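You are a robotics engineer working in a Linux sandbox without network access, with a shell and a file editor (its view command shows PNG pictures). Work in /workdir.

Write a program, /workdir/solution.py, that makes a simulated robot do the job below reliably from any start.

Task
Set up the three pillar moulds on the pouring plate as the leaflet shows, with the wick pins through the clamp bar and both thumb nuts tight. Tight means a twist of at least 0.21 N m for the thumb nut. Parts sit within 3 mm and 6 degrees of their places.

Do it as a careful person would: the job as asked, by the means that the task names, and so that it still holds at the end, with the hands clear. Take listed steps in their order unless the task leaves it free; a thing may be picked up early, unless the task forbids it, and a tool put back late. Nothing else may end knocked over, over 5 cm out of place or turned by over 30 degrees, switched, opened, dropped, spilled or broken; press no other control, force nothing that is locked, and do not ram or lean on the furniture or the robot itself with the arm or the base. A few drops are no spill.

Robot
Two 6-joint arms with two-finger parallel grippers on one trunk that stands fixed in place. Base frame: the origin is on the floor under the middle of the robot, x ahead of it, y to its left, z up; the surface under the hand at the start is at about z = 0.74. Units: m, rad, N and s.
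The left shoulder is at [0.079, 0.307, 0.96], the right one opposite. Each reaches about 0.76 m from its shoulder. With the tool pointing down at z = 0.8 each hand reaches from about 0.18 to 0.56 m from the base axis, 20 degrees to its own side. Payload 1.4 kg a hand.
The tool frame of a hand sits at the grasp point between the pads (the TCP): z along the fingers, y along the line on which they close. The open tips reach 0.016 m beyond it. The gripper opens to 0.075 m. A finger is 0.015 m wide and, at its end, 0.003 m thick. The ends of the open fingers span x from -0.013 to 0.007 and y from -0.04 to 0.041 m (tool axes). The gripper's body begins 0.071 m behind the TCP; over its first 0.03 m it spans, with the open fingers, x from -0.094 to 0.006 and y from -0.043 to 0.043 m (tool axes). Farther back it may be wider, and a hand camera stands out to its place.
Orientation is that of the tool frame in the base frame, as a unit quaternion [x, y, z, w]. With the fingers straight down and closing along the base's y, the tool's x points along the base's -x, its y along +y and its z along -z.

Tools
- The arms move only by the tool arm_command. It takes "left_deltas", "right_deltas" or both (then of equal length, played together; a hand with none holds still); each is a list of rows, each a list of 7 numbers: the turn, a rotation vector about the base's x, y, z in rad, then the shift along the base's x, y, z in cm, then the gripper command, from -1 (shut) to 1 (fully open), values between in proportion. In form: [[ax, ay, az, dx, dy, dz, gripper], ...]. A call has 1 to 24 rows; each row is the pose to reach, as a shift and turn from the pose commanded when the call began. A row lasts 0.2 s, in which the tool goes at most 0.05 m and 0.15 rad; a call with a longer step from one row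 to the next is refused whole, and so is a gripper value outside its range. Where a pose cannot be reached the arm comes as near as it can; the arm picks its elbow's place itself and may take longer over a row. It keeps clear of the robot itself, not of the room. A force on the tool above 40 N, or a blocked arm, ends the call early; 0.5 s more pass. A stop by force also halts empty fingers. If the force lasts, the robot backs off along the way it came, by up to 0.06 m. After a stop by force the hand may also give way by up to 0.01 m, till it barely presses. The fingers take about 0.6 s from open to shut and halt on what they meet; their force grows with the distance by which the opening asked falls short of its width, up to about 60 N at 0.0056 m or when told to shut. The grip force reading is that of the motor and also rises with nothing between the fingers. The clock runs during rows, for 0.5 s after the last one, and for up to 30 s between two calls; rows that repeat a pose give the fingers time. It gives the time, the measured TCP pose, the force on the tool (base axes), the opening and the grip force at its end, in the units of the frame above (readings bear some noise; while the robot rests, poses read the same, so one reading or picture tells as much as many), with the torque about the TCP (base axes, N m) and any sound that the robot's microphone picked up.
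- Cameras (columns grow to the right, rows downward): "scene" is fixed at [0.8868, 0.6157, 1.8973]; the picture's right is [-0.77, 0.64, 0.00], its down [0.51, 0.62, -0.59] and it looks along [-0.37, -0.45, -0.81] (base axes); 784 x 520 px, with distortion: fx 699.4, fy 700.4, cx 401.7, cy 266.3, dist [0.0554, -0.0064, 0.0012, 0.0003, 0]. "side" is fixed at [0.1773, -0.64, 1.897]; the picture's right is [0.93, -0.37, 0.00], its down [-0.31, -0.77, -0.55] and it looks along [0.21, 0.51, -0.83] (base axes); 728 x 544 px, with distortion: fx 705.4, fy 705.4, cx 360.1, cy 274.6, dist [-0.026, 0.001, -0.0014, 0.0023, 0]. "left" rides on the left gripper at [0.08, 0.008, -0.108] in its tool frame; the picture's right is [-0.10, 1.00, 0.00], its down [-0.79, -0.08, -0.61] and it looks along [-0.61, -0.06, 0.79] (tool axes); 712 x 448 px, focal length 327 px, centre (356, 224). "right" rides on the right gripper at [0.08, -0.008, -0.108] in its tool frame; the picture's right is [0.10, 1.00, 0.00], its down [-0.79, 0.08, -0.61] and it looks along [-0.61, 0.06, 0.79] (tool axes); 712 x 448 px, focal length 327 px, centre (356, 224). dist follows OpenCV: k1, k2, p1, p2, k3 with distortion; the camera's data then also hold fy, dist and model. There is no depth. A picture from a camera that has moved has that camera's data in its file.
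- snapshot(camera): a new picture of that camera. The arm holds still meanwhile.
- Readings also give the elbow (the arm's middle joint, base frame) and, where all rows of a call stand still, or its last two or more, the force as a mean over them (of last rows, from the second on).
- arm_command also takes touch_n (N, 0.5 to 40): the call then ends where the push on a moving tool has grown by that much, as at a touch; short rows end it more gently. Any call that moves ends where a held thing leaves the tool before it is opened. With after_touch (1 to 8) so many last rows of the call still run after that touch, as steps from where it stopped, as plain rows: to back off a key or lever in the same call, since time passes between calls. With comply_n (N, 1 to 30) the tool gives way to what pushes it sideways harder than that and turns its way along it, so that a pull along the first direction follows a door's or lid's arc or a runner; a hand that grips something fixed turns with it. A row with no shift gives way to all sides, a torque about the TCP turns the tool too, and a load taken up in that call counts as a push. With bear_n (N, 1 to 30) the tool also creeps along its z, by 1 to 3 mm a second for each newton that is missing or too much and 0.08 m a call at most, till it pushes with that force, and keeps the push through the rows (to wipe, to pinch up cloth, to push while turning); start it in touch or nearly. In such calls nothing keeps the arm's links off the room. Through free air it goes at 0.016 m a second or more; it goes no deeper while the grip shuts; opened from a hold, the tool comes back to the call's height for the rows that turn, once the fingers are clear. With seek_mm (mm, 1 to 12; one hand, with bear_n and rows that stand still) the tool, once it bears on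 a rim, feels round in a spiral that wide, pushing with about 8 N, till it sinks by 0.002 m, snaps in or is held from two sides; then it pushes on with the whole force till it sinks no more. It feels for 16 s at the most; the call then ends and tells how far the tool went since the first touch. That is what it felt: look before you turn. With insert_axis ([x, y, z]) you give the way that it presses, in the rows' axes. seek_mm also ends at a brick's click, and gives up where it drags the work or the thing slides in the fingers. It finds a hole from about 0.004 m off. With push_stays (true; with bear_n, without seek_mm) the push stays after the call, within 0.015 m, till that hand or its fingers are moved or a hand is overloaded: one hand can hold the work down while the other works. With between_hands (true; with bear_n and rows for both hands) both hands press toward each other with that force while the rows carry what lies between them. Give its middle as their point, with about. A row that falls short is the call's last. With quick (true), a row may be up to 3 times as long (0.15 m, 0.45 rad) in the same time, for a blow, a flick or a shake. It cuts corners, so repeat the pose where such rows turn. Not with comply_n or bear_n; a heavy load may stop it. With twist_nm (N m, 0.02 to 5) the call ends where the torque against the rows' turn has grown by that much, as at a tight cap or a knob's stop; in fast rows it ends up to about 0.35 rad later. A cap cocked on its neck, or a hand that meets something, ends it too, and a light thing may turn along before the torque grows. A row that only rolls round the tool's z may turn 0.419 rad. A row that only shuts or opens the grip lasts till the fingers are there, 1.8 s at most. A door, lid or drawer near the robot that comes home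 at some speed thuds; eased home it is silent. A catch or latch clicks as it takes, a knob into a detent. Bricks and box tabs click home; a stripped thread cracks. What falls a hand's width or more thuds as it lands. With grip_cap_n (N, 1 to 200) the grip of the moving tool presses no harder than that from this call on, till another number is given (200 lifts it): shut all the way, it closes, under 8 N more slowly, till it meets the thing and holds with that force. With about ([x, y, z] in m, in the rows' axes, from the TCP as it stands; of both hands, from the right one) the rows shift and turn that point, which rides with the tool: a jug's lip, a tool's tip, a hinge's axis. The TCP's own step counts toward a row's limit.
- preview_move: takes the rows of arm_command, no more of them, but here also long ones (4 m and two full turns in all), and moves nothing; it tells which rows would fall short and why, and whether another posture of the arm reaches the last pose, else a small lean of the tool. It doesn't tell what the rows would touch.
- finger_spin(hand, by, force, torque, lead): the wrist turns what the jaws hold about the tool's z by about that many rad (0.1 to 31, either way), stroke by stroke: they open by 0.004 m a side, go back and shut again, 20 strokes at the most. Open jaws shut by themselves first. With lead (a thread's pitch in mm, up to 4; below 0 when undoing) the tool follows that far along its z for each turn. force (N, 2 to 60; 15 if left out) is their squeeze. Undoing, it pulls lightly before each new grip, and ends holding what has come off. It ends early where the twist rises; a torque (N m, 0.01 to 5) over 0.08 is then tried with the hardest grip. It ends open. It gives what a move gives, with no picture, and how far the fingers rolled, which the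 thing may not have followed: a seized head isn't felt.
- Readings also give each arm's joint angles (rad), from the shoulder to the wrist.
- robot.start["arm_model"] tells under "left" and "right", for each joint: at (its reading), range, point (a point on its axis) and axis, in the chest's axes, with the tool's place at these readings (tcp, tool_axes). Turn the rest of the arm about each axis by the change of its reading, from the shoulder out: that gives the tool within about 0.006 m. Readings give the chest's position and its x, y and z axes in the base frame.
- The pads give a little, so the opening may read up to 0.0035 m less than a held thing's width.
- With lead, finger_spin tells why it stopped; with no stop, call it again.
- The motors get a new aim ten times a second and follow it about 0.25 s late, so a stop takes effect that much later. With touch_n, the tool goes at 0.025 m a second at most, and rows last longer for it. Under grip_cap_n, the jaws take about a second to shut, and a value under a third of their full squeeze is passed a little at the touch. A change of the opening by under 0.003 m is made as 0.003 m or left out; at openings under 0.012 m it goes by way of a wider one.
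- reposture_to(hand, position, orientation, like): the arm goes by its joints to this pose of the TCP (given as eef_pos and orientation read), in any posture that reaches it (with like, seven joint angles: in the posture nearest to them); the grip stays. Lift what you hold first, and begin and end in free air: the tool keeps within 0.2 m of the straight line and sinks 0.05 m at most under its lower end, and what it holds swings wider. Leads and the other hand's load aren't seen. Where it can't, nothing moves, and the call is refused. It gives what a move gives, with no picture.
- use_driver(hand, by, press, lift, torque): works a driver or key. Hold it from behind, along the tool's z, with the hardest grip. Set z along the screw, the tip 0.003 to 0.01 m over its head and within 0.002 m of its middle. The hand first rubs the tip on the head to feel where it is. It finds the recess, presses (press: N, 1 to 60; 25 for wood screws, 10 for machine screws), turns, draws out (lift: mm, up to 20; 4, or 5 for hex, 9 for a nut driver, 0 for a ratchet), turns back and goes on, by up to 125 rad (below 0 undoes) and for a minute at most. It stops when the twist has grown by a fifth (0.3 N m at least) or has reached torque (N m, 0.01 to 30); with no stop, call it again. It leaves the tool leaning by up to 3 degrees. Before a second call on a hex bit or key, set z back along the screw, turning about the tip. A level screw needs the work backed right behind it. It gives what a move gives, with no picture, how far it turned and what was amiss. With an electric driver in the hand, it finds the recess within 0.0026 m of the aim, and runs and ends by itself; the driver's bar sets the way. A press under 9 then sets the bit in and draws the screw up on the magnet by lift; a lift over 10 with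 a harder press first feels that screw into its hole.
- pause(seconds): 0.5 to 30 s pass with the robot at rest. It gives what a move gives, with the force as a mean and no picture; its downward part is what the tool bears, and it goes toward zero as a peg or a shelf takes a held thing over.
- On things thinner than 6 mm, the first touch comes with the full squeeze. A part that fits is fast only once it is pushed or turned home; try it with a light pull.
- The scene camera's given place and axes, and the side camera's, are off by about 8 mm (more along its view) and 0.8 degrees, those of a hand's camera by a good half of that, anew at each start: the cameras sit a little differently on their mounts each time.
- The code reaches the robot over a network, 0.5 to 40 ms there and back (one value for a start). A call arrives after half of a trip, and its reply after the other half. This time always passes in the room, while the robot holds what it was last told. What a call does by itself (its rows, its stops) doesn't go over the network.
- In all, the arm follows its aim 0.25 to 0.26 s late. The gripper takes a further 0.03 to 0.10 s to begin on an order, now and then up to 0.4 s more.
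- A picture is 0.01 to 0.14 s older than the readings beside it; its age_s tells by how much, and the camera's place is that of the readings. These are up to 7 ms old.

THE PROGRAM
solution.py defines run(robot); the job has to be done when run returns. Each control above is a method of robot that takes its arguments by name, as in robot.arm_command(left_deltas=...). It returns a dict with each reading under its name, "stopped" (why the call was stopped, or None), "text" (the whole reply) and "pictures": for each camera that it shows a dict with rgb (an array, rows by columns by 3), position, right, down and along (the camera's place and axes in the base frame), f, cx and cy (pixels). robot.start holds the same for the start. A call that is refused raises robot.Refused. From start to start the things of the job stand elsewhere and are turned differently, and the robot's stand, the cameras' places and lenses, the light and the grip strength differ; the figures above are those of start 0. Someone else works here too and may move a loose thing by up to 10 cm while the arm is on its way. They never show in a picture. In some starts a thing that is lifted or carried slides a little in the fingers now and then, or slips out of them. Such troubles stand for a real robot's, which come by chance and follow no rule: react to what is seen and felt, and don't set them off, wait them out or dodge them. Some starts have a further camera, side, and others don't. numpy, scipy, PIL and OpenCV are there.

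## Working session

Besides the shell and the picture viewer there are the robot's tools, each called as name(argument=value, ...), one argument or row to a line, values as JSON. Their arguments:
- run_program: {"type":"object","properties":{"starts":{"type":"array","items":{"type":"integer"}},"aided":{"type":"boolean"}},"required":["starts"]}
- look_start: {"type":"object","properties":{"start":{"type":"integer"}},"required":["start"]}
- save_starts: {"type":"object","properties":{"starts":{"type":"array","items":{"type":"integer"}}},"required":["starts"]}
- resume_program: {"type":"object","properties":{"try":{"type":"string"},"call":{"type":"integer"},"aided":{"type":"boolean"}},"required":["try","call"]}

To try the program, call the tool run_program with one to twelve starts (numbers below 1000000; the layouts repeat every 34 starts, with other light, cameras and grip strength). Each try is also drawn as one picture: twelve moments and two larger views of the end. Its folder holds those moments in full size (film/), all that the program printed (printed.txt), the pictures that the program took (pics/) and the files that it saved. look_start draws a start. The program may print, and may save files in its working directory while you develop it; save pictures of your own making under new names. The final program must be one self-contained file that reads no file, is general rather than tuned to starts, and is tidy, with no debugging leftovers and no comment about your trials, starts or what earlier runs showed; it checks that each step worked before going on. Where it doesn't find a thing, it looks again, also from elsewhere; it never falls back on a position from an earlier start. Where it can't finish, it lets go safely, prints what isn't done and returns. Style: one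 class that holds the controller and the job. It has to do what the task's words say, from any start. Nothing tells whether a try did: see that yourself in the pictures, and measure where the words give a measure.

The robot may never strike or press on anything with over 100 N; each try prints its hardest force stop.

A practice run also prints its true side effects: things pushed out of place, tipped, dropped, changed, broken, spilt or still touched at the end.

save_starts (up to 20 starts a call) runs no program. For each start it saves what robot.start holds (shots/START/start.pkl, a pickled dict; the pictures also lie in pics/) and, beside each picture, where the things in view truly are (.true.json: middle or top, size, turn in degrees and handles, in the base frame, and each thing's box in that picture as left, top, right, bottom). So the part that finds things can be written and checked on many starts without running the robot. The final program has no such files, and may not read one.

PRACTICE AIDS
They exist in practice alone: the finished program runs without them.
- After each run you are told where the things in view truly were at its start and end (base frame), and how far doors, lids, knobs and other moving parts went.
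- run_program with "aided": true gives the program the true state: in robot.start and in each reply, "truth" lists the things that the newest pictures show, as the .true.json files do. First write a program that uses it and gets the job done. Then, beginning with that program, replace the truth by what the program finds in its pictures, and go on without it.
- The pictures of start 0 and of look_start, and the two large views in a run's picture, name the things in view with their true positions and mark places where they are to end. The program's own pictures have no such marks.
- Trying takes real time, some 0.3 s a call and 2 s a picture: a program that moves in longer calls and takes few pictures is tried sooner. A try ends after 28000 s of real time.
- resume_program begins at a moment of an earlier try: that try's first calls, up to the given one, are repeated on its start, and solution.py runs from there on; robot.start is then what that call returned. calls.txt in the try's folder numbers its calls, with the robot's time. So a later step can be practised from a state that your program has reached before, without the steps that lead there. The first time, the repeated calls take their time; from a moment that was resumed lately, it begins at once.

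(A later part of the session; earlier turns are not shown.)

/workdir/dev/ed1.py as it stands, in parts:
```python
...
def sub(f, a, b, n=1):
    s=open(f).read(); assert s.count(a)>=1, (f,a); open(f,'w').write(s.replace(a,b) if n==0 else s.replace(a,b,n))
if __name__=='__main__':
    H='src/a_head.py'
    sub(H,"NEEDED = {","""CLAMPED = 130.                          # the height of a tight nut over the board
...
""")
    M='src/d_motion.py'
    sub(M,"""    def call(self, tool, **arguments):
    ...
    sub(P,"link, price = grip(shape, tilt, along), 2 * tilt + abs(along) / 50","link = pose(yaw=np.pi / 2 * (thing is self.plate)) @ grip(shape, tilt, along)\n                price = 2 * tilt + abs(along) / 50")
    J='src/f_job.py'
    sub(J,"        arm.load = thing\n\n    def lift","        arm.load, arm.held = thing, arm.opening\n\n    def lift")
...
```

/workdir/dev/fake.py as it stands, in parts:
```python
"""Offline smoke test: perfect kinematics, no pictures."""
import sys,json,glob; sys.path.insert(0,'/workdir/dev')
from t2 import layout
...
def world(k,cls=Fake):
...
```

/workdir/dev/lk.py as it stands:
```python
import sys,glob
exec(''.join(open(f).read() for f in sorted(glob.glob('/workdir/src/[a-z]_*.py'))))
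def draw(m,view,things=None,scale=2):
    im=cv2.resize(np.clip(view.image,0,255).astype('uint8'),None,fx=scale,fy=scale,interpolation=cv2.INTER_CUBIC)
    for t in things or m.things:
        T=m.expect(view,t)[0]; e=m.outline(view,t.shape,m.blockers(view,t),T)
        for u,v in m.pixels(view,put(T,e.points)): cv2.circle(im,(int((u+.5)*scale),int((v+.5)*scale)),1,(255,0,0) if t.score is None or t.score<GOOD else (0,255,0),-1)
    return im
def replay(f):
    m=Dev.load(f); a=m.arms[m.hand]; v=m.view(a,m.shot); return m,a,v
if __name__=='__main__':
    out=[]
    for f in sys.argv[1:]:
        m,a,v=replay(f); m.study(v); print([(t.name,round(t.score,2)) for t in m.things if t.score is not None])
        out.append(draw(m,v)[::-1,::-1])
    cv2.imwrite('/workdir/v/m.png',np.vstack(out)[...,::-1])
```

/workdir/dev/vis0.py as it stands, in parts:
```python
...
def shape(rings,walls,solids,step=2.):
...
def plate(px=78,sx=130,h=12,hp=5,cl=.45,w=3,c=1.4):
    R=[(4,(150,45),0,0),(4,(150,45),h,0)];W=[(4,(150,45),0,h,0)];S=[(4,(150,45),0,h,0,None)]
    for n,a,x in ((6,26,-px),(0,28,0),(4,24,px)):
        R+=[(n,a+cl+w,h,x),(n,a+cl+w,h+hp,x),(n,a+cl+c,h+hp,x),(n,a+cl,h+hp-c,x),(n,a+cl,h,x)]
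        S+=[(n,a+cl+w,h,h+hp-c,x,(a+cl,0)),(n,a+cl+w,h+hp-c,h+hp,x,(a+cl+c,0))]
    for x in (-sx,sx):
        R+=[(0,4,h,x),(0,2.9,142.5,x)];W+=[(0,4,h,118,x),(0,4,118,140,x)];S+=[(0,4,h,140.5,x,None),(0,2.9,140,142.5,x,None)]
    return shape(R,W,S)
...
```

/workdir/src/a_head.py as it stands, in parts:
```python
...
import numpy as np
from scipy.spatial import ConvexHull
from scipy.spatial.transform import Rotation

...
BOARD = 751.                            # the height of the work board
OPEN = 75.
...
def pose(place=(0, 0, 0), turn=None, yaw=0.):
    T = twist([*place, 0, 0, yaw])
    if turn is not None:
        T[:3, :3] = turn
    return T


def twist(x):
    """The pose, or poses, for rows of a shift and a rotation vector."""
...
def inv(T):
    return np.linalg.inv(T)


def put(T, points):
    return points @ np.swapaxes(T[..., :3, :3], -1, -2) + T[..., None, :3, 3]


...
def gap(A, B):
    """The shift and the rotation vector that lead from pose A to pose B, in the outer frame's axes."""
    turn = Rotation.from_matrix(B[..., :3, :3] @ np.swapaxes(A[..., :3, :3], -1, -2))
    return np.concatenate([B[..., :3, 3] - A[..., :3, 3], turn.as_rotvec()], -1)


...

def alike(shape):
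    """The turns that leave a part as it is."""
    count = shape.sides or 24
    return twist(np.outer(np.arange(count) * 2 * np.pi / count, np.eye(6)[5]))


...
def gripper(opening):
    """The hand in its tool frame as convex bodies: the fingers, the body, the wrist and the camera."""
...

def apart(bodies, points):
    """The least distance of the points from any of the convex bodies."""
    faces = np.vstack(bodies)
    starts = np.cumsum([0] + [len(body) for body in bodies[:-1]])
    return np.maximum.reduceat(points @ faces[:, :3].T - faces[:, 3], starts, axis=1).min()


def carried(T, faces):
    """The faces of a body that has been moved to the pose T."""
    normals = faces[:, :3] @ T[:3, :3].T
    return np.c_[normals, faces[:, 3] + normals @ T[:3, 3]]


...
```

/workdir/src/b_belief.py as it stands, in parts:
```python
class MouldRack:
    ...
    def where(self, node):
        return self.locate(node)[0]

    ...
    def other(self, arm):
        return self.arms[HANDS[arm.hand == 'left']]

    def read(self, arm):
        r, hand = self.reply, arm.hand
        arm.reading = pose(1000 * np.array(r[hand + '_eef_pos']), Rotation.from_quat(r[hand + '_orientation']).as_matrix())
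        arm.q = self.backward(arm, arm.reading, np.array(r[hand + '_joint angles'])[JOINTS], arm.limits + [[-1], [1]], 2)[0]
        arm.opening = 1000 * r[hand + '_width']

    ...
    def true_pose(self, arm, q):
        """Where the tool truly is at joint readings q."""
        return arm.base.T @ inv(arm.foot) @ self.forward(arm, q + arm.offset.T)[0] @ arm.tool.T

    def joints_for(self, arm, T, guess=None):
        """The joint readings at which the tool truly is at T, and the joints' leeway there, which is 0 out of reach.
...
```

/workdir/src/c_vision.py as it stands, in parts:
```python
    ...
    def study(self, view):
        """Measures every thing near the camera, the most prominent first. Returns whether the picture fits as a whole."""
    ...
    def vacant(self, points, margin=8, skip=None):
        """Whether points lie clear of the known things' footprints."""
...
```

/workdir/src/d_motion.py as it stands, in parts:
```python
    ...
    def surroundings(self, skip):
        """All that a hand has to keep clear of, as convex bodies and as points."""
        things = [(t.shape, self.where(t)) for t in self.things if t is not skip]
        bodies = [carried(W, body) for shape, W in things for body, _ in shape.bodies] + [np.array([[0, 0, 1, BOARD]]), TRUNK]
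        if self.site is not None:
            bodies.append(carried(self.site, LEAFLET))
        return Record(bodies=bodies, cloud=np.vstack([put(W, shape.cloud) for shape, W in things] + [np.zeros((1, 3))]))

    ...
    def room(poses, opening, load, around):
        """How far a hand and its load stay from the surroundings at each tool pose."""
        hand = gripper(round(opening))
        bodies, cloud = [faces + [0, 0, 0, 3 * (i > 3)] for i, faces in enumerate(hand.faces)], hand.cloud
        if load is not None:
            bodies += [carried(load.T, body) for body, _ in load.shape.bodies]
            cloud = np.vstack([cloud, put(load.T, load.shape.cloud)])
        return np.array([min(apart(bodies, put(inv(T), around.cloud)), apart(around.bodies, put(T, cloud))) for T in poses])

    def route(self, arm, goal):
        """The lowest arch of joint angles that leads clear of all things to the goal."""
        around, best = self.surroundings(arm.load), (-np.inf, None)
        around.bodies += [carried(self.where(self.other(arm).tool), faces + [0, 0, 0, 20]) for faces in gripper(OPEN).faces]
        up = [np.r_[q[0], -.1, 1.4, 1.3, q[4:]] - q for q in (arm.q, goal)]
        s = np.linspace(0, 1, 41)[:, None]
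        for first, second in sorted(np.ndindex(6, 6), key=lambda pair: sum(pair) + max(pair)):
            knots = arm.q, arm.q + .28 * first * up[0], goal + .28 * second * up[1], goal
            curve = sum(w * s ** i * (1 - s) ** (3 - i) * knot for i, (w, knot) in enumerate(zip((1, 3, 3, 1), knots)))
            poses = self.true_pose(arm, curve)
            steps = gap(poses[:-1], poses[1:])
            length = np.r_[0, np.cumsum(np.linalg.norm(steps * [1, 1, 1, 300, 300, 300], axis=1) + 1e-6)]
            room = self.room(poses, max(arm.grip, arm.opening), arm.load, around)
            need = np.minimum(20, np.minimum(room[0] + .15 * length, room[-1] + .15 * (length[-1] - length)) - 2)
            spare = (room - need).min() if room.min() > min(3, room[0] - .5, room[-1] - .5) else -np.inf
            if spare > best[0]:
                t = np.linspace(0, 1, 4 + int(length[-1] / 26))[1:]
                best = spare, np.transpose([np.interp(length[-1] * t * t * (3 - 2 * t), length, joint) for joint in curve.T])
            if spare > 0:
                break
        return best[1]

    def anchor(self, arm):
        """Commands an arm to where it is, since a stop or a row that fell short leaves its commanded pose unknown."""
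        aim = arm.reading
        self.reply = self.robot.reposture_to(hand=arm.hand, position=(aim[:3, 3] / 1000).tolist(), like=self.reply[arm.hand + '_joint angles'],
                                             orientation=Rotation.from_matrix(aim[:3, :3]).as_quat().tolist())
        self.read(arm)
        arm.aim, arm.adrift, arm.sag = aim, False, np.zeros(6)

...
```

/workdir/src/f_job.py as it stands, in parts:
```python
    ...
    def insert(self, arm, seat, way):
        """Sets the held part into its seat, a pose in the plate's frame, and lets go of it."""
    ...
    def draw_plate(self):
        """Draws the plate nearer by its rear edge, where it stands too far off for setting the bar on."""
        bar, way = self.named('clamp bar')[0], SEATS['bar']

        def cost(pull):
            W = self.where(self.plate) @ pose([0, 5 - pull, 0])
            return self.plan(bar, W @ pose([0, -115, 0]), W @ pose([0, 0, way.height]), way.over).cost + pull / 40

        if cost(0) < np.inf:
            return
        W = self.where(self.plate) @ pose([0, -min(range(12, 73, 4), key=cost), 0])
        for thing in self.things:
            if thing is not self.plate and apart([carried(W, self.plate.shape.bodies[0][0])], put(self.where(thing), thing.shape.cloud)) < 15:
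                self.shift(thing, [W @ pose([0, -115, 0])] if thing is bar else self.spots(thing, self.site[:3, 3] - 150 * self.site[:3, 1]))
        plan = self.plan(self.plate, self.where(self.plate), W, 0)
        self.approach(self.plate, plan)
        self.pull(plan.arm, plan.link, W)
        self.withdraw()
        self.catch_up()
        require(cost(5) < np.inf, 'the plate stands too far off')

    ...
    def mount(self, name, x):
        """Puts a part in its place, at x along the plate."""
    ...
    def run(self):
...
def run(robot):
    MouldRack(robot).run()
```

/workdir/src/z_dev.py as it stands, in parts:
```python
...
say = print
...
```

```bash
cd /workdir; rm -rf dev/src_v4; cp -r src dev/src_v4; cat > dev/e7.py <<'EOF'
from ed1 import sub
H='src/a_head.py'
sub(H,"from scipy.spatial import ConvexHull\n","from scipy.ndimage import gaussian_filter1d\nfrom scipy.sparse.csgraph import dijkstra\nfrom scipy.spatial import ConvexHull, KDTree\n")
sub(H,"def alike(shape):",'''def resample(curve, steps, shares):
    """The points of a curve at shares of its length, which is the sum of the steps between its points."""
    length = np.r_[0, np.cumsum(steps + 1e-6)]
    return np.transpose([np.interp(shares * length[-1], length, column) for column in curve.T])


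def alike(shape):''')
M='src/d_motion.py'
s=open(M).read(); i=s.index("    def route(self"); j=s.index("    def anchor(self")
s=s[:i]+'''    def lane(self, arm, goal, around):
        """The curve of joint angles that keeps a held part low and over bare board, where a fall does it the least harm."""
        load = arm.load
        first, last = self.true_pose(arm, np.array([arm.q, goal])) @ load.T
        ends = np.array([first[:3, 3], last[:3, 3]])

        def carrying(points):
            far = np.linalg.norm(points[:, None] - ends, axis=2)
            share = far[:, :1] / far.sum(1, keepdims=True)
            return twist(np.c_[points, share * gap(first, last)[3:]]) @ pose(turn=first[:3, :3]) @ inv(load.T), share

        grid = put(self.site, np.mgrid[-360:361:20, -180:61:20, 24:185:20].reshape(3, -1).T)
        points = np.vstack([ends, grid[np.linalg.norm(grid[:, None, :2] - ends[:, :2], axis=2).sum(1) < np.linalg.norm(ends[0] - ends[1]) + 160]])
        poses, share = carrying(points)
        able = self.joints_for(arm, poses, arm.q + share * (goal - arm.q))[1].min(1) > .03
        room = np.zeros(len(points))
        room[able] = self.room(poses[able], arm.opening, load, around)
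        under = points * [1, 1, 0] + [0, 0, BOARD]
        harm = sum(~self.vacant(under, load.shape.width / 2 + margin) for margin in (0, 12, 30)) + (put(inv(self.site), under)[:, 1] < -150)
        cost = (1 + (points[:, 2] - BOARD) / 50) * (1 + harm) + 1e4 * np.exp(-np.maximum(room, 0) / 2.5)
        tree = KDTree(points)
        onward, nodes = dijkstra(tree.sparse_distance_matrix(tree, 36).multiply(cost), indices=1, return_predecessors=True)[1], [0]
        while onward[nodes[-1]] >= 0:
            nodes.append(onward[nodes[-1]])
        points = np.vstack([points[nodes], ends[1]])
        steps = np.linalg.norm(np.diff(points, axis=0), axis=1)
        poses, share = carrying(gaussian_filter1d(resample(points, steps, np.arange(-30, steps.sum() + 35, 5) / steps.sum()), 2, 0)[::2])
        return self.joints_for(arm, poses, arm.q + share * (goal - arm.q))[0]

    def curves(self, arm, goal, around):
        """Curves of joint angles to the goal, each with the room it needs and its pace: the lane for a load, then ever higher arches."""
        if arm.load is not None:
            yield self.lane(arm, goal, around), 11, 18
        up = [np.r_[q[0], -.1, 1.4, 1.3, q[4:]] - q for q in (arm.q, goal)]
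        s = np.linspace(0, 1, 41)[:, None]
        for first, second in sorted(np.ndindex(6, 6), key=lambda pair: sum(pair) + max(pair)):
            knots = arm.q, arm.q + .28 * first * up[0], goal + .28 * second * up[1], goal
            yield sum(w * s ** i * (1 - s) ** (3 - i) * knot for i, (w, knot) in enumerate(zip((1, 3, 3, 1), knots))), 20, 26

    def route(self, arm, goal):
        """The joint angles, row by row, of the first curve that leads clear of all things to the goal."""
        around, best = self.surroundings(arm.load), (-np.inf, None)
        around.bodies += [carried(self.where(self.other(arm).tool), faces + [0, 0, 0, 20]) for faces in gripper(OPEN).faces]
        for curve, margin, pace in self.curves(arm, goal, around):
            poses = self.true_pose(arm, curve)
            steps = np.linalg.norm(gap(poses[:-1], poses[1:]) * [1, 1, 1, 300, 300, 300], axis=1)
            length = np.r_[0, np.cumsum(steps)]
            room = self.room(poses, max(arm.grip, arm.opening), arm.load, around)
            need = np.minimum(margin, np.minimum(room[0] + .15 * length, room[-1] + .15 * (length[-1] - length)) - 2)
            spare = (room - need).min() if room.min() > min(3, room[0] - .5, room[-1] - .5) else -np.inf
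            if spare > best[0]:
                t = np.linspace(0, 1, 4 + int(length[-1] / pace))[1:]
                best = spare, resample(curve, steps, t * t * (3 - 2 * t))
            if spare > 0:
                break
        return best[1]

'''+s[j:]
open(M,'w').write(s)
EOF
python3 - <<'EOF'
import sys; sys.path.insert(0,'/workdir/dev')
exec(open('/workdir/dev/e7.py').read())
EOF
cat > dev/ln.py <<'EOF'
import sys; sys.path.insert(0,'/workdir/dev')
from fake import *
class F2(Fake):
    def curves(s,arm,goal,around):
        for i,c in enumerate(super().curves(arm,goal,around)):
            s.nc=i; yield c
    def route(s,arm,goal):
        t0=time.time(); p=super().route(arm,goal)
        if arm.load is not None and p is not None:
            P=s.true_pose(arm,p); pts=put(inv(s.site),(P@arm.load.T)[:,:3,3]); room=s.room(P,arm.opening,arm.load,s.surroundings(arm.load))
            s.paths.append((arm.load.name,s.nc,pts,[(t.name,put(inv(s.site)@s.where(t),t.shape.cloud)) for t in s.things if t is not arm.load]))
            s.log.append(f'[{s.nc} {room.min():.0f} {time.time()-t0:.0f}s]')
        return p
for k in map(int,sys.argv[1:]):
    m=world(k,F2); m.paths=[]; m.tighten=lambda *a:None; m.run(); say(k,' '.join(m.log),flush=True)
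    ims=[]
    for name,nc,pts,th in m.paths:
        im=np.full((290,380,3),255,np.uint8)
        for n,c in th:
            for p in c: cv2.circle(im,(int(190+p[0]/2),int(50-p[1]/2)),1,(150,150,150),-1); cv2.circle(im,(int(190+p[0]/2),int(280-p[2]/2)),1,(150,150,150),-1)
        for p in pts: cv2.circle(im,(int(190+p[0]/2),int(50-p[1]/2)),2,(0,0,255),-1); cv2.circle(im,(int(190+p[0]/2),int(280-p[2]/2)),2,(255,0,0),-1)
        cv2.putText(im,f'{name} {nc}',(5,175),0,.5,(0,0,0),1); ims.append(im)
    ims+=[im*0]*(-len(ims)%4)
    cv2.imwrite(f'/workdir/v/ln{k}.png',np.vstack([np.hstack(ims[i:i+4]) for i in range(0,len(ims),4)]))
EOF
(timeout 550 python3 dev/ln.py 28 & timeout 550 python3 dev/ln.py 12; wait) 2>&1 | tail
```

```text
28 hsL50 [0 16 2s] rsL10 [0 18 13s] ssL20 [0 2 3s] wpL10 [0 16 4s] wpL20 [0 17 9s] wpL20 [0 17 18s] htL40 [0 10 4s] rtR40 [0 10 3s] stR40 [0 10 2s] cbL30 [0 22 6s] ccL40 [0 17 11s] ccR20 [0 17 15s] tnL50 [0 18 16s] tnR20 [0 18 8s]
12 hsL0 [36 14 5s] rsL0 [0 18 14s] ssL0 [0 2 3s] wpL0 [0 17 7s] wpL0 [0 17 17s] wpL0 [0 17 8s] htL0 [0 10 2s] rtL30 [0 10 3s] stL20 [0 10 2s] cbL0 [0 22 7s] ccL20 [0 17 19s] ccL20 [0 17 8s] tnL30 [0 18 17s] tnR20 [0 18 2s]
```

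View /workdir/v/ln28.png

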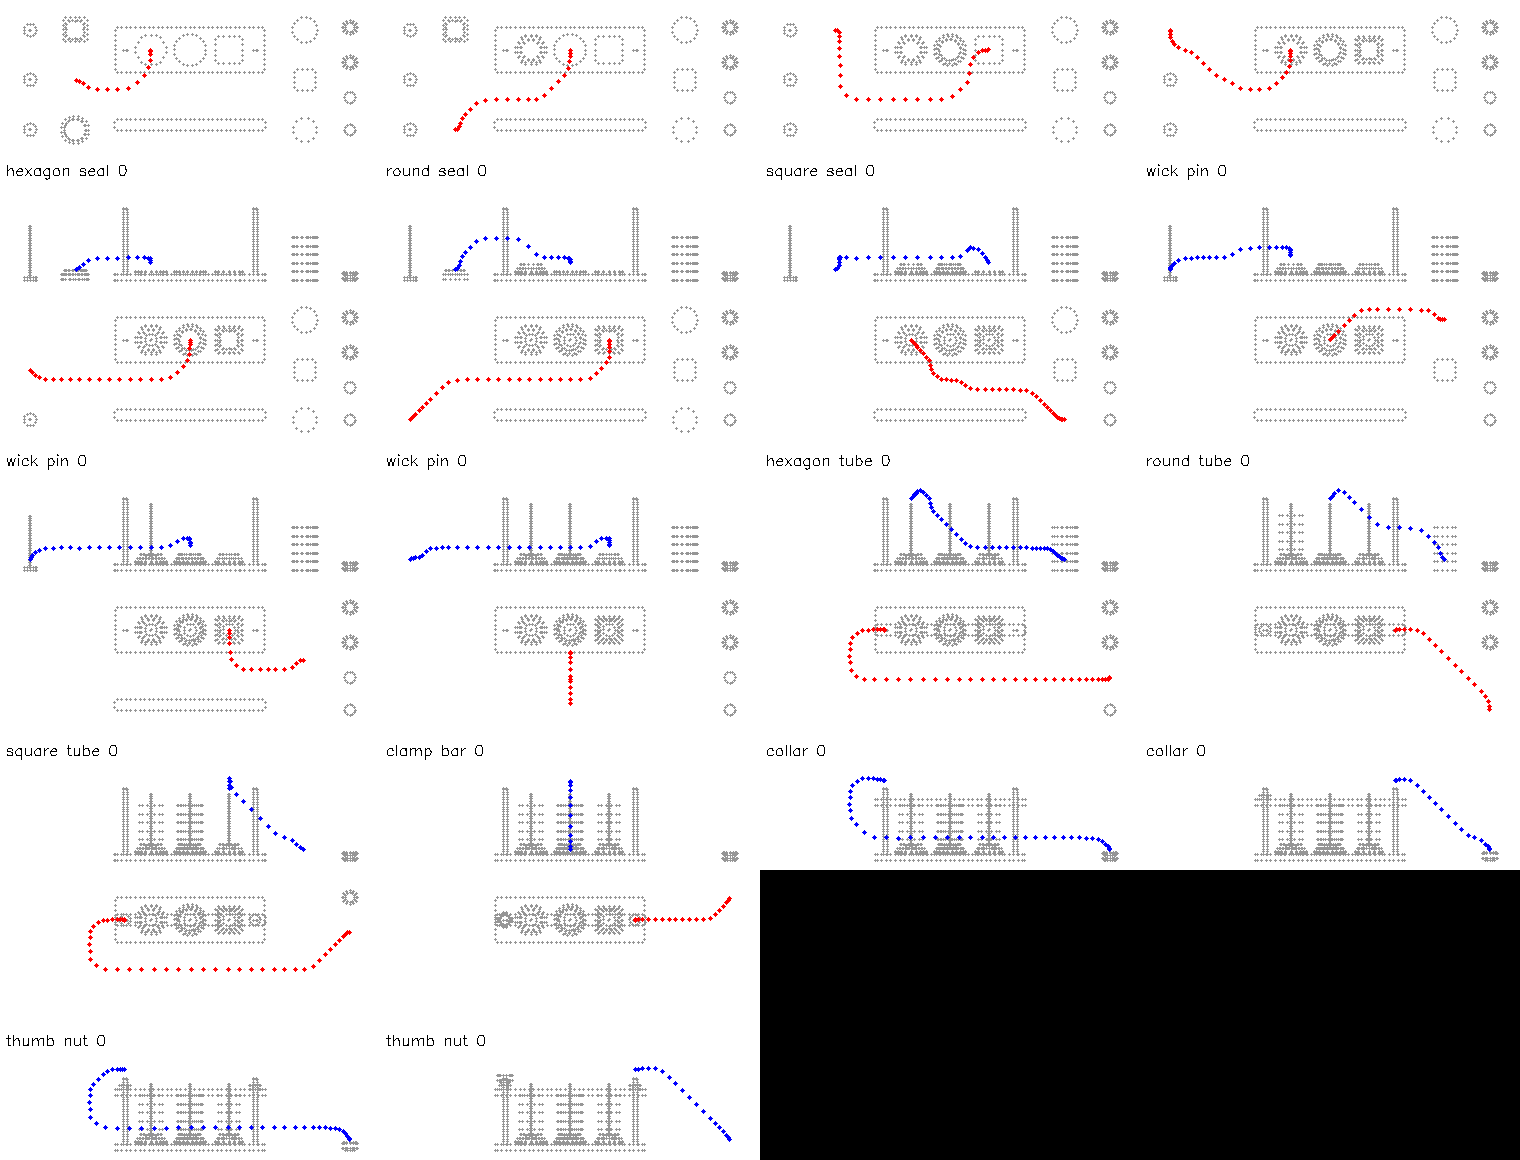

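```bash
cd /workdir; python3 - <<'EOF'
import sys; sys.path.insert(0,'/workdir/dev')
from ed1 import sub
H='src/a_head.py'; M='src/d_motion.py'
s=open(H).read(); i=s.index("def apart("); j=s.index("def carried(")
s=s[:i]+'''def apart(bodies, clouds):
    """The least distance from any of the convex bodies, for each cloud of points."""
    faces = np.vstack(bodies).astype(np.float32)
    starts = np.cumsum([0] + [len(body) for body in bodies[:-1]])
    return np.array([np.maximum.reduceat(faces[:, :3] @ cloud.T.astype(np.float32) - faces[:, 3:], starts).min(initial=99) for cloud in clouds])


'''+s[j:]
open(H,'w').write(s)
sub(M,"""        return np.array([min(apart(bodies, put(inv(T), around.cloud)), apart(around.bodies, put(T, cloud))) for T in poses])
""","""        middle, reach = (cloud.max(0) + cloud.min(0)) / 2, np.ptp(cloud, axis=0) / 2 + 35
        near = (points[(np.abs(points - middle) < reach).all(1)] for points in (put(inv(T), around.cloud) for T in poses))
        return np.minimum(apart(bodies, near), apart(around.bodies, (put(T, cloud) for T in poses)))
""")
sub(M,"24:185:20]","28:189:20]")
sub(M," + (put(inv(self.site), under)[:, 1] < -150)"," + (np.abs(put(inv(self.site), under)[:, 1] + 70) > 80)")
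sub('src/f_job.py',"apart([carried(W, self.plate.shape.bodies[0][0])], put(self.where(thing), thing.shape.cloud)) < 15","apart([carried(W, self.plate.shape.bodies[0][0])], [put(self.where(thing), thing.shape.cloud)]) < 15")
EOF
grep -n "apart(" src/*.py | cut -c1-150
cat > dev/pr.py <<'EOF'
import sys; sys.path.insert(0,'/workdir/dev')
from fake import *
import cProfile,pstats
class F2(Fake):
    def lane(s,arm,goal,around):
        c=super().lane(arm,goal,around); P=s.true_pose(arm,c)
        say(s.room(P,arm.opening,arm.load,around).round()); say(put(inv(s.site),(P@arm.load.T)[:,:3,3]).round()[::3].T)
        return c
m=world(12,F2)
cProfile.run("m.mount('hexagon seal',-78);m.mount('round seal',0)",'/tmp/p'); pstats.Stats('/tmp/p').sort_stats('tottime').print_stats(6)
EOF
python3 dev/pr.py | cut -c1-200
```

```text
src/a_head.py:272:def apart(bodies, clouds):
src/d_motion.py:103:        return np.minimum(apart(bodies, near), apart(around.bodies, (put(T, cloud) for T in poses)))
src/f_job.py:262:            if thing is not self.plate and apart([carried(W, self.plate.shape.bodies[0][0])], [put(self.where(thing), thing.shape.clo
[21. 21. 21. 23. 26. 28. 29. 29. 24. 24. 26. 28. 29. 29. 26. 29. 29. 29. 35. 37. 37. 37. 37. 37. 36. 34. 26. 26. 31. 33. 33. 32. 32. 32. 32. 30. 28. 24. 18. 11. 12. 13. 14. 14. 14.]
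[[-230. -227. -208. -200. -197. -177. -148. -118.  -88.  -65.  -60.  -60.  -60.  -68.  -78.]
 [ -60.  -60.  -72.  -94. -119. -138. -140. -140. -139. -124.  -96.  -66.  -36.  -11.   -0.]
 [  20.   22.   28.   41.   48.   48.   48.   48.   48.   48.   48.   48.   48.   41.   34.]]
[20. 20. 20. 20. 26. 28. 29. 29. 29. 29. 29. 29. 29. 29. 29. 29. 29. 29. 29. 29. 29. 31. 29. 28. 32. 36. 37. 37. 37. 37. 37. 37. 37. 33. 32. 32. 32. 32. 32. 30. 25. 21. 20. 18. 18. 18. 18.]
[[-230. -227. -204. -180. -151. -121.  -91.  -63.  -43.  -23.   -4.   -0.    0.    0.    0.    0.]
 [-160. -160. -162. -177. -180. -180. -180. -178. -163. -143. -121.  -92.  -62.  -32.   -7.   -0.]
 [  20.   22.   28.   28.   28.   28.   28.   30.   44.   48.   48.   48.   48.   48.   39.   34.]]
Wed Dec 30 03:05:43 2026    /tmp/p

         1387991 function calls (1364910 primitive calls) in 4.004 seconds

   Ordered by: internal time
   List reduced from 469 to 6 due to restriction <6>

   ncalls  tottime  percall  cumtime  percall filename:lineno(function)
    12998    1.504    0.000    1.504    0.000 {method 'reduceat' of 'numpy.ufunc' objects}
      176    0.393    0.002    2.564    0.015 <string>:272(apart)
     2951    0.383    0.000    0.674    0.000 <string>:416(forward)
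    36380    0.241    0.000    0.241    0.000 {method 'reduce' of 'numpy.ufunc' objects}
     6586    0.165    0.000    0.547    0.000 <string>:938(<genexpr>)
    13289    0.152    0.000    0.173    0.000 <string>:78(put)
```

```bash
cd /workdir; sed -n '/STEP 11/,/STEP 12/p' runs/044_start10/log.txt | cut -c1-190 | head -90
```

```text
STEP 11 clamp bar on
 grasp clamp bar 2.9 left 20
  look 275 left t=426.1 [-0.2 -1.2  0.3] [ 0.1 -0.  -0. ] ppl0.98 cba1.10 rtu0.94 htu0.38 0.2 
  look 277 left t=427.9 [ 0.3 -0.3 -0.1] [0.  0.1 0.1] ppl0.95 cba1.11 rtu0.66 0.2 
  jaws 21.2 58.4
  look 284 left t=438.9 [-0.5  0.4  0.3] [ 0.1  0.  -0.1] ppl1.08 cba1.12 wpi0.81 stu1.07 rtu1.07 0.2  slid [0.4 0.1 1.4] [0.  0.3 0. ]
  look 286 left t=441.9 [-0.3  0.3 -0.2] [ 0. -0. -0.] cba1.11 rtu1.06 0.2  slid [-0.1  0.   0.1] [ 0. -0.  0.]
  settle True 7 [[-0.0, -0.1, 0.2], [-0.8, -0.1, -0.4]] sag [-1. -2. -5.  0.  0.  2.] fr [1. 5. 3. 5. 2. 3.]
    off [ 1.5  0.7 25.7] [-0.1 -0.4  0.1] [[0.7, -0.2, 0.9]]
    off [ 1.2  0.3 20.1] [-0.3 -0.9 -0. ] [[0.4, -0.8, 4.4]]
  look 299 left t=454.5 [-0.1  0.1 -0.1] [ 0.  0. -0.] cba1.09 rtu1.02 0.2  slid [ 0.5 -0.  -0.1] [-0.   6.2  0. ]
    off [ 1.8  0.7 27.1] [ 0.2 -0.4  0. ] [[2.8, -1.3, 1.3]]
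    off [ 2.3  0.5 19.6] [-0.2 -0.6  0.1] [[1.3, -0.5, 3.6]]
  look 307 left t=463.9 [ 0. -0.  0.] [ 0.  0. -0.] cba1.09 0.2  slid [ 0.6  0.  -0.4] [-0.1  6.  -0.1]
  settle True 9 [[-0.2, -0.3, -0.5], [0.2, -0.3, 1.2]] sag [-0. -2. -0. -1. -4.  0.] fr [1. 5. 3. 3. 3. 3.]
    off [-0.9 -1.2 29.5] [-0.3 -0.3  0. ] [[0.2, 0.2, 1.5]]
  look 320 left t=475.1 [-0.  0. -0.] [-0. -0.  0.] cba1.08 0.1  slid [-0.3  0.   0.1] [ 0.1 -2.   0.1]
    off [ 2.5 -1.  28.4] [-0.2 -0.8 -0.1] [[0.9, 0.6, 0.1]]
 TROUBLE 324 479.9 RuntimeError('the clamp bar does not go home')
  look 327 left t=482.8 [0.  0.5 0.4] [ 0.1 -0.   0. ] cba1.08 wpi0.79 stu1.05 rtu1.04 0.2  slid [ 0.4  0.  -0.4] [-0.   2.3 -0. ]
  look 329 left t=485.7 [-0.3 -0.4  0.3] [-0.  0.  0.] cba1.07 rtu1.05 0.1  slid [-0. -0.  0.] [-0. -0.  0.]
    off [ 0.9  0.2 33.9] [-0.6 -1.  -0.1] [[-3.9, 0.6, 2.6]]
  look 334 left t=490.3 [ 0.1  0.4 -0.5] [ 0.  0. -0.] cba1.08 rtu1.03 0.2  slid [ 0.  0. -0.] [-0.   0.1  0.1]
  settle True 7 [[-0.4, 0.4, -0.2], [0.3, 0.4, -0.1]] sag [ 1. -7.  3. -4. -4. -0.] fr [2. 4. 2. 2. 3. 3.]
    off [ 0.1 -0.6 33.6] [-0.4 -1.   0.1] [[0.7, 0.5, 5.7]]
  look 345 left t=499.3 [-0.  0. -0.] [-0. -0.  0.] cba1.05 0.1  slid [-0. -0.  0.] [-0.  0.  0.]
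  settle True 4 [[-0.0, 0.2, -0.6], [0.7, 0.2, -0.1]] sag [-1. -3. -6.  3. -2. -0.] fr [2. 5. 4. 2. 3. 3.]
    off [ 0.4 -0.4 33.5] [-0.1 -0.4  0. ] [[0.1, -0.2, 6.5]]
  look 353 left t=506.0 [-0.1 -0.1  0. ] [ 0.  0. -0.] cba1.06 rtu1.06 0.2  slid [-0.  0.  0.] [-0. -0.  0.]
    off [-1.2  0.3 33.3] [-0.3 -0.4  0. ] [[-0.9, 0.6, 4.6]]
 TROUBLE 357 510.4 RuntimeError('the clamp bar does not go home')
  look 359 left t=512.4 [0.  0.2 0.3] [ 0.1 -0.1  0. ] cba1.07 wpi0.74 stu1.02 rtu1.02 0.2  slid [0.1 0.  0.2] [-0. -0.  0.]
  look 361 left t=515.4 [-0. -0.  0.] [-0.  0. -0.] cba1.07 0.2  slid [ 0.1 -0.   0.1] [-0. -0.  0.]
    off [ 0.2 -0.9 34.7] [-0.2 -0.6  0.1] [[-0.4, -0.1, 6.3]]
  look 368 left t=521.5 [-0. -0.  0.] [-0.  0. -0.] cba1.06 0.2  slid [0.  0.  0.1] [-0. -0.  0.]
    off [ 1.1  1.1 34.3] [-0.5 -1.   0.1] [[-3.5, 1.2, 2.9]]
  look 375 left t=527.6 [ 0.   0.1 -0.1] [ 0. -0. -0.] cba1.06 rtu1.06 0.2  slid [0. 0. 0.] [-0.  0.  0.]
  settle True 6 [[0.4, 0.2, -0.1], [0.1, 0.2, -0.2]] sag [ 1. -5.  7. -9. -3.  4.] fr [2. 5. 3. 2. 3. 3.]
    off [-0.6 -0.3 34.3] [-0.1 -0.9 -0. ] [[0.5, 0.9, 5.2]]
  look 385 left t=536.1 [-0. -0. -0.] [-0.  0. -0.] cba1.06 0.2  slid [ 0.  -0.   0.1] [ 0. -0. -0.]
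    off [ 1.7  0.5 34.6] [-0.3 -0.9  0.1] [[2.3, 0.4, 4.7]]
 TROUBLE 388 539.7 RuntimeError('the clamp bar does not go home')
  look 391 left t=542.5 [ 0.1 -0.   0.6] [ 0.1 -0.  -0.1] ppl0.88 cba1.05 wpi0.76 stu1.04 rtu1.05 0.2  slid [0. 0. 0.] [-0.  0.  0.]
  look 393 left t=545.5 [-0. -0. -0.] [-0.  0. -0.] cba1.07 0.2  slid [0. 0. 0.] [-0.  0.  0.]
  settle True 4 [[0.6, -0.5, 0.3], [-0.4, -0.4, 0.9]] sag [-2. -5.  2. -3. -2.  1.] fr [1. 6. 3. 2. 3. 2.]
    off [-0.1  1.8 22.3] [-0.   0.   0.1] [[-1.1, 0.6, -1.1]]
    off [-0.1  1.9 12.9] [-0.  -0.1  0.2] [[1.7, 0.1, 1.2]]
  look 402 left t=555.3 [ 0.1 -0.4  0.6] [-0.  0.  0.] cba0.97 rtu1.00 0.2  slid [-0. -0.  0.] [ 0. -0. -0.]
    off [-0.1  1.7  1. ] [ 0.2 -0.1  0.3] [[1.2, 1.2, 8.2]]
    off [-0.1  1.7  1. ] [ 0.2 -0.1  0.3] [[1.2, 1.2, 8.2]]
  look 406 left t=559.3 [-0.1 -0.6 -0.6] [ 0.1 -0.  -0.1] ppl1.07 cba1.03 stu0.99 rtu0.99 0.3 
   cmp clamp bar [506.4 149.8 865.2] [ 5.4 -0.2 -0.8] -91.8 -92.0 tilt 0 rel [  0.   0. 115.]
    off [-0.4  0.7 -0.1] [-0.  -0.1  0.1] []
CHECKPOINT stage 12 call 406 t=559.3 cpu=71 clock=02:16:53
STEP 12 collar on the left stud
```

```bash
cd /workdir; for d in runs/044_* runs/040_* runs/041_*; do echo "$d $(sed -n '/STEP 11/,/STEP 12/p' $d/log.txt | grep -E 'grasp' | tr -d '\n' | cut -c1-60) looks $(sed -n '/STEP 11/,/STEP 12/p' $d/log.txt | grep -c look) offs: $(sed -n '/STEP 11/,/STEP 12/p' $d/log.txt | grep ' off' | sed 's/ *off \[\([^]]*\)\].*/\1/' | awk '{printf "%s ", $3}' | cut -c1-100)"; done
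```

```text
runs/044_start1  grasp clamp bar 2.8 left 20 looks 6 offs: 23. 8.9 -0.1 -0.1 0.9 
runs/044_start10  grasp clamp bar 2.9 left 20 looks 21 offs: 25.7 20.1 27.1 19.6 29.5 28.4 33.9 33.6 33.5 33.3 34.7 34.3 34.3 34.6 22.3 12.9 1. 1. -0.1 
runs/044_start12  grasp clamp bar 1.5 left 0 looks 6 offs: 22.7 12.3 -1.2 -1.2 0.3 
runs/044_start14  grasp clamp bar 3.6 left 40 grasp clamp bar 3.6 left 40 looks 9 offs: 25.6 13.1 0. 0. 0.4 
runs/044_start15  grasp clamp bar 2.7 left 0 grasp clamp bar 2.7 left 0 looks 10 offs: 23. 11.3 0.3 0.3 0.5 
runs/044_start18  grasp clamp bar 2.0 left 0 looks 6 offs: 20.6 13. -1.2 -1.2 0.3 
runs/044_start2  grasp clamp bar 2.4 left 0 looks 6 offs: 22.7 9.9 -0.3 -0.3 0.8 
runs/044_start24  grasp clamp bar 3.0 left 20 looks 6 offs: 22. 12.4 -0. -0. 0.5 
runs/044_start28  looks 0 offs: 
runs/044_start7  grasp clamp bar 2.3 left 20 looks 6 offs: 24.2 14.2 0.3 0.3 0.7 
runs/040_start0  looks 0 offs: 
runs/040_start1  looks 0 offs: 
runs/040_start10  looks 0 offs: 
runs/040_start12  grasp clamp bar 1.6 left 0 looks 6 offs: 22.6 12.3 -1.4 -1.4 0.2 
runs/040_start14  looks 0 offs: 
runs/040_start17  looks 0 offs: 
runs/040_start20  grasp clamp bar 2.5 left 10 looks 6 offs: 23.8 13.2 0.1 0.1 0.5 
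runs/040_start23  looks 0 offs: 
runs/040_start28  looks 0 offs: 
runs/040_start30  grasp clamp bar 1.7 left 0 looks 6 offs: 23.2 11.6 -1.2 -1.2 0.7 
runs/040_start33  looks 0 offs: 
runs/040_start6  grasp clamp bar 2.2 left 0 looks 6 offs: 21.9 12.3 -0.3 -0.3 1.1 
runs/041_start0  looks 0 offs: 
runs/041_start10  looks 0 offs: 
runs/041_start14  looks 0 offs: 
runs/041_start23  looks 0 offs: 
```

```bash
cd /workdir; cat > dev/two.py <<'EOF'
import sys; sys.path.insert(0,'/workdir/dev')
from lk import *
out=[]
for f in sys.argv[1:]:
    m,a,v=replay(f); m.study(v); say([(t.name,round(t.score,2)) for t in m.things if t.score is not None])
    raw=np.clip(v.image,0,255).astype('uint8')[::-1,::-1]
    out.append(np.hstack([raw,draw(m,v,None,1)[::-1,::-1]]))
cv2.imwrite('/workdir/v/m.png',np.vstack(out)[...,::-1])
EOF
python3 dev/two.py runs/044_start10/lk_284.pkl runs/044_start10/lk_286.pkl
```

```text
  look 284 left t=438.9 [-0.5  0.4  0.3] [ 0.1  0.  -0.1] ppl1.08 cba1.12 wpi0.81 stu1.07 rtu1.07 0.3  slid [0.4 0.1 1.4] [0.  0.3 0. ]
[('plate', np.float64(1.08)), ('clamp bar', np.float64(1.12)), ('wick pin', np.float64(0.81)), ('square tube', np.float64(1.07)), ('round tube', np.float64(1.07))]
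  look 286 left t=441.9 [-0.3  0.3 -0.2] [ 0. -0. -0.] cba1.11 rtu1.06 0.2  slid [-0.1  0.   0.1] [ 0. -0.  0.]
[('clamp bar', np.float64(1.11)), ('round tube', np.float64(1.06))]
```

View /workdir/v/m.png

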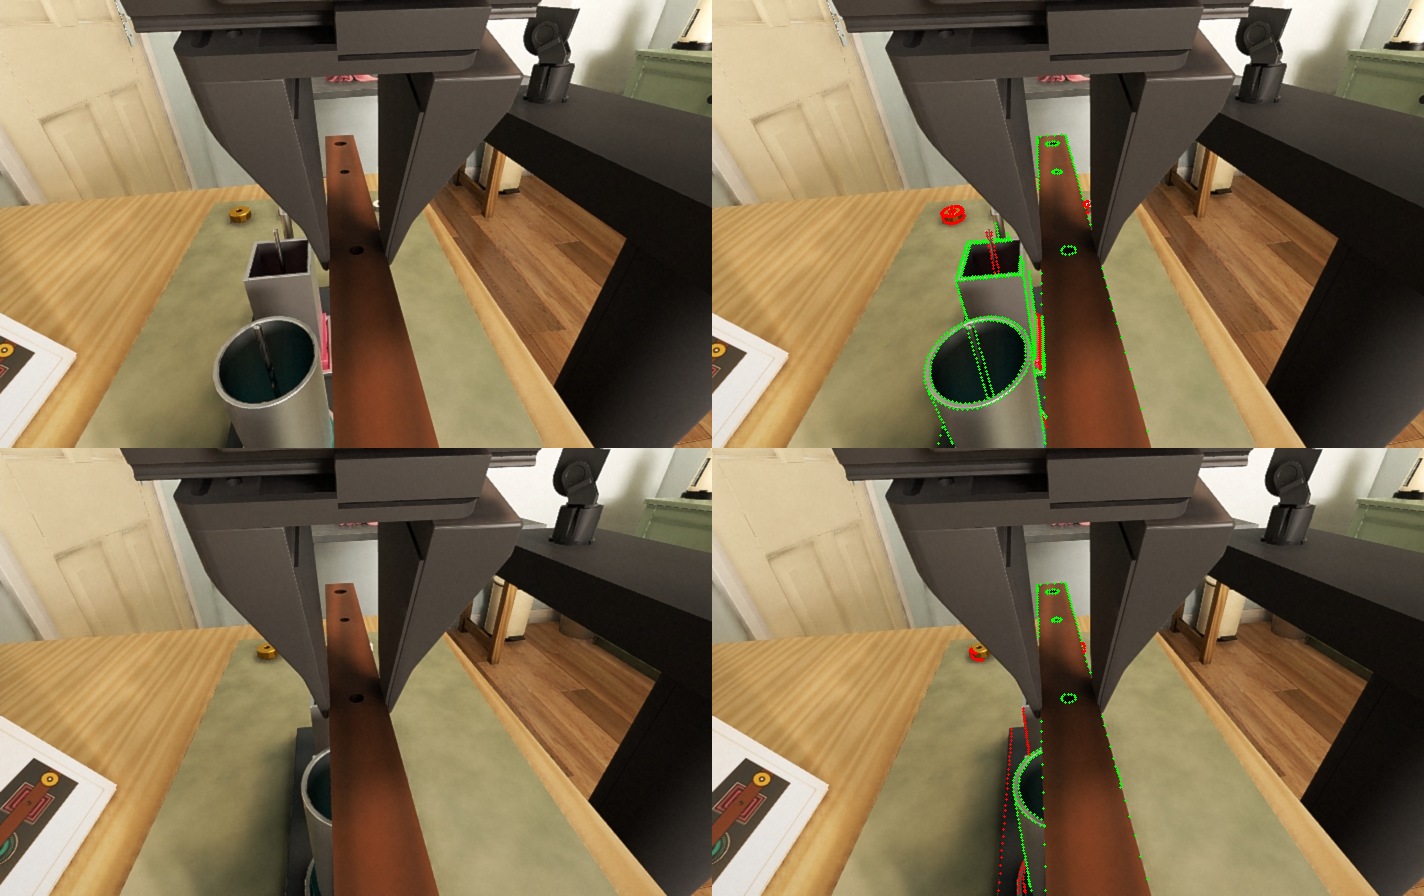

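```bash
cd /workdir; sed -n '/STEP 13/,/STEP 14/p' runs/044_start14/log.txt | cut -c1-190 | head -50; grep -B9 -A12 "does not sit" runs/044_start14/log.txt | cut -c1-190;  grep -B6 "does not sit" runs/044_start1/log.txt | cut -c1-190
```

```text
STEP 13 collar on the right stud
 grasp collar 2.2 right 20
  look 423 right t=605.6 [-0.3  1.4 -0.6] [ 0.  -0.1 -0. ] ppl1.10 stu1.09 tnu1.02 cco1.09 cba0.89 0.2 
  look 425 right t=607.4 [-0.5  0.5 -0.2] [ 0.2 -0.1  0. ] ppl1.15 tnu0.94 stu1.08 tnu0.94 cco1.07 0.1 
  settle True 4 [[-0.4, -0.1, -0.8]] sag [ 4. -5.  2.  5. -1.  5.] fr [1. 6. 4. 5. 4. 2.]
  jaws 20.8 35.5
  look 433 right t=618.0 [ 1.1 -0.8 -0.6] [-0.1  0.1 -0.1] ppl1.06 rtu0.99 stu1.06 cco0.97 htu0.92 cba1.00 0.3  slid [ 0.1 -0.  -0.1] [-0.   1.2  0. ]
  look 435 right t=619.7 [ 0.5 -0.3 -0.4] [-0.2  0.1 -0. ] ppl1.06 rtu0.98 stu1.07 cco0.98 htu0.98 cco0.83 cba1.02 0.3  slid [ 0.2 -0.  -0.2] [ 0.   0.3 -0. ]
    off [ 0.7 -0.2 19.3] [ 0.1 -0.5 -0.2] [[0.8, -0.3, 3.3]]
  look 440 right t=624.8 [0.3 0.1 0.1] [ 0.   0.1 -0. ] ppl1.08 rtu1.04 stu1.07 cco0.97 htu0.98 cco0.86 cba1.05 0.3  slid [ 0.1 -0.  -0.1] [-0.   0.2  0. ]
    off [-0.6  0.3 13.3] [-0.  -0.5  0.2] [[1.3, -1.0, 1.2]]
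  look 445 right t=630.2 [0.1 0.2 0.3] [-0.4  0.   0.3] ppl0.96 rtu1.05 stu1.09 cco1.04 htu0.99 cco0.40 cba0.94 0.3  slid [ 0.1  0.  -0. ] [-0.   0.3  0. ]
    off [-0.1  0.8 -0.7] [-0.4 -0.3  0.1] [[0.9, -0.3, 2.3]]
    off [-0.1  0.8 -0.7] [-0.4 -0.3  0.1] [[0.9, -0.3, 2.3]]
  look 449 right t=634.4 [-0.2  0.1 -0.4] [-0.   0.1  0.1] ppl1.08 rtu1.04 stu1.07 cco1.05 htu0.98 cba1.04 0.3 
   cmp collar [523.9 -94.6 876.8] [ 4.9 -7.6  0.8] 30.0 -53.0 tilt 0 rel [130.    1.1 125. ]
    off [-0.3  0.1  0.6] [ 0.5  0.4 -0. ] []
CHECKPOINT stage 14 call 449 t=634.4 cpu=80 clock=02:17:59
STEP 14 thumb nut on the left stud
  jaws 2.3 36.1
  look 152 left t=261.7 [ 0.5  0.8 -0.2] [ 0.   0.1 -0. ] ppl1.04 cba1.07 wpi1.07 rse1.01 sse1.01 rtu0.97 stu1.02 wpi1.04 0.3  slid [-0.5 -0.   0.4] [-0.  -0.5  0. ]
  look 154 left t=263.4 [0.3 0.3 0. ] [-0.1  0.   0.1] ppl1.01 cba1.05 wpi1.03 hse0.98 rse1.02 sse1.01 rtu0.96 stu1.00 wpi1.09 0.3  slid [-0.  -0.   0.1] [-0.  -0.2  0. ]
  look 157 left t=266.8 [ 0.3 -0.4  0.5] [-0.1 -0.1  0. ] ppl0.96 cba1.09 wpi1.00 hse0.97 rse1.01 sse0.99 rtu0.97 stu0.99 wpi1.03 0.3  slid [-0.1 -0.   0.2] [ 0.  -0.1 -0. ]
    off [-0.3  0.1  0. ] [ 0.2 -0.   0.1] [[-1.2, 1.5, 6.8]]
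    off [-0.3  0.1  0. ] [ 0.2 -0.   0.1] [[-1.2, 1.5, 6.8]]
  look 161 left t=271.0 [-0.4 -0.1 -0.1] [-0.   0.  -0.1] ppl1.02 cba0.96 wpi1.05 hse1.02 rse1.00 sse1.00 rtu0.97 stu1.05 htu0.99 wpi1.06 0.3 
   cmp wick pin [526.3  36.2 829.3] [ 9.3 -6.8  0.3] -30.2 -129.0 tilt 0 rel [ 0. -1. 78.]
    off [ 0.3 -0.3  0.2] [ 1.   1.5 -0. ] []
 TROUBLE 161 271.0 RuntimeError('the wick pin does not sit in its place')
 grasp wick pin 1.0 left 20
  look 163 left t=273.6 [-0.8  0.7 -0.8] [-0.1  0.  -0.1] ppl1.03 cba1.07 wpi0.98 hse0.96 rse1.02 sse1.00 rtu0.94 stu1.06 htu1.01 wpi1.03 0.3 
  look 165 left t=275.6 [-0.7  0.3 -0.7] [-0.   0.1 -0.1] ppl1.03 cba1.10 wpi1.03 hse1.00 rse1.03 sse1.00 rtu0.95 stu1.03 wpi1.04 0.4 
  jaws 2.0 37.8
  look 171 left t=282.5 [-0.6 -0.8 -0.5] [ 0.   0.  -0.1] ppl1.04 cba1.08 wpi1.00 hse0.95 rse0.99 sse0.98 rtu0.99 stu1.02 wpi1.08 0.4  slid [ 0.5 -0.  -0.1] [-0.  -0.4  0. ]
  look 173 left t=284.3 [ 0.   0.1 -0.1] [-0.1  0.  -0.1] ppl1.04 cba1.06 wpi1.03 hse0.98 rse0.99 sse0.99 rtu0.99 stu1.02 wpi1.07 0.3  slid [-0.1  0.   0. ] [-0.  -0.4  0. ]
  look 178 left t=289.4 [-0.2 -0.6  0.6] [ 0.  -0.1 -0.1] ppl1.00 cba1.06 wpi1.02 hse1.00 rse1.00 sse1.00 rtu0.98 stu1.01 wpi1.05 0.3  slid [-0.2 -0.   0.3] [-0.  -0.3  0. ]
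    off [-0.2  0.2  0. ] [-0.1 -0.3  0.1] [[-4.8, 2.5, 4.3]]
    off [-0.2  0.2  0. ] [-0.1 -0.3  0.1] [[-4.8, 2.5, 4.3]]
  look 182 left t=293.6 [-0.7  0.4 -0.8] [-0.  -0.   0.1] ppl1.03 cba1.01 wpi1.00 hse0.95 rse1.01 sse0.99 rtu0.96 stu1.05 htu1.00 wpi1.08 0.3 
   cmp wick pin [525.6  36.6 828.7] [ 8.6 -6.4 -0.3] -30.1 -129.0 tilt 0 rel [ 0. -1. 78.]
    off [ 0.1 -0.3 -0.4] [0.8 1.1 0. ] []
  look 163 left t=265.4 [ 0.5 -0.6  0.6] [-0.1 -0.1  0. ] ppl0.98 sse1.03 wpi1.08 wpi0.90 hse1.01 rse1.01 rtu1.02 0.3  slid [-0.  -0.   0.1] [-0.  -0.1  0. ]
    off [ 0.  -0.3 -1. ] [-0.  -0.1 -0. ] [[2.4, -1.1, 4.3]]
    off [ 0.  -0.3 -1. ] [-0.  -0.1 -0. ] [[2.4, -1.1, 4.3]]
  look 167 left t=269.5 [-0.1  0.4 -0.4] [-0.1 -0.  -0. ] ppl1.08 sse1.01 stu1.03 wpi1.07 wpi0.99 hse0.99 rse1.05 rtu1.02 0.3 
   cmp wick pin [517.4 185.7 828.8] [-5.6  5.7 -0.2] -13.8 -130.0 tilt 0 rel [-0. -1. 78.]
    off [ 0.3 -0.2 -0.1] [0.7 2.7 0. ] []
 TROUBLE 167 269.5 RuntimeError('the wick pin does not sit in its place')
```

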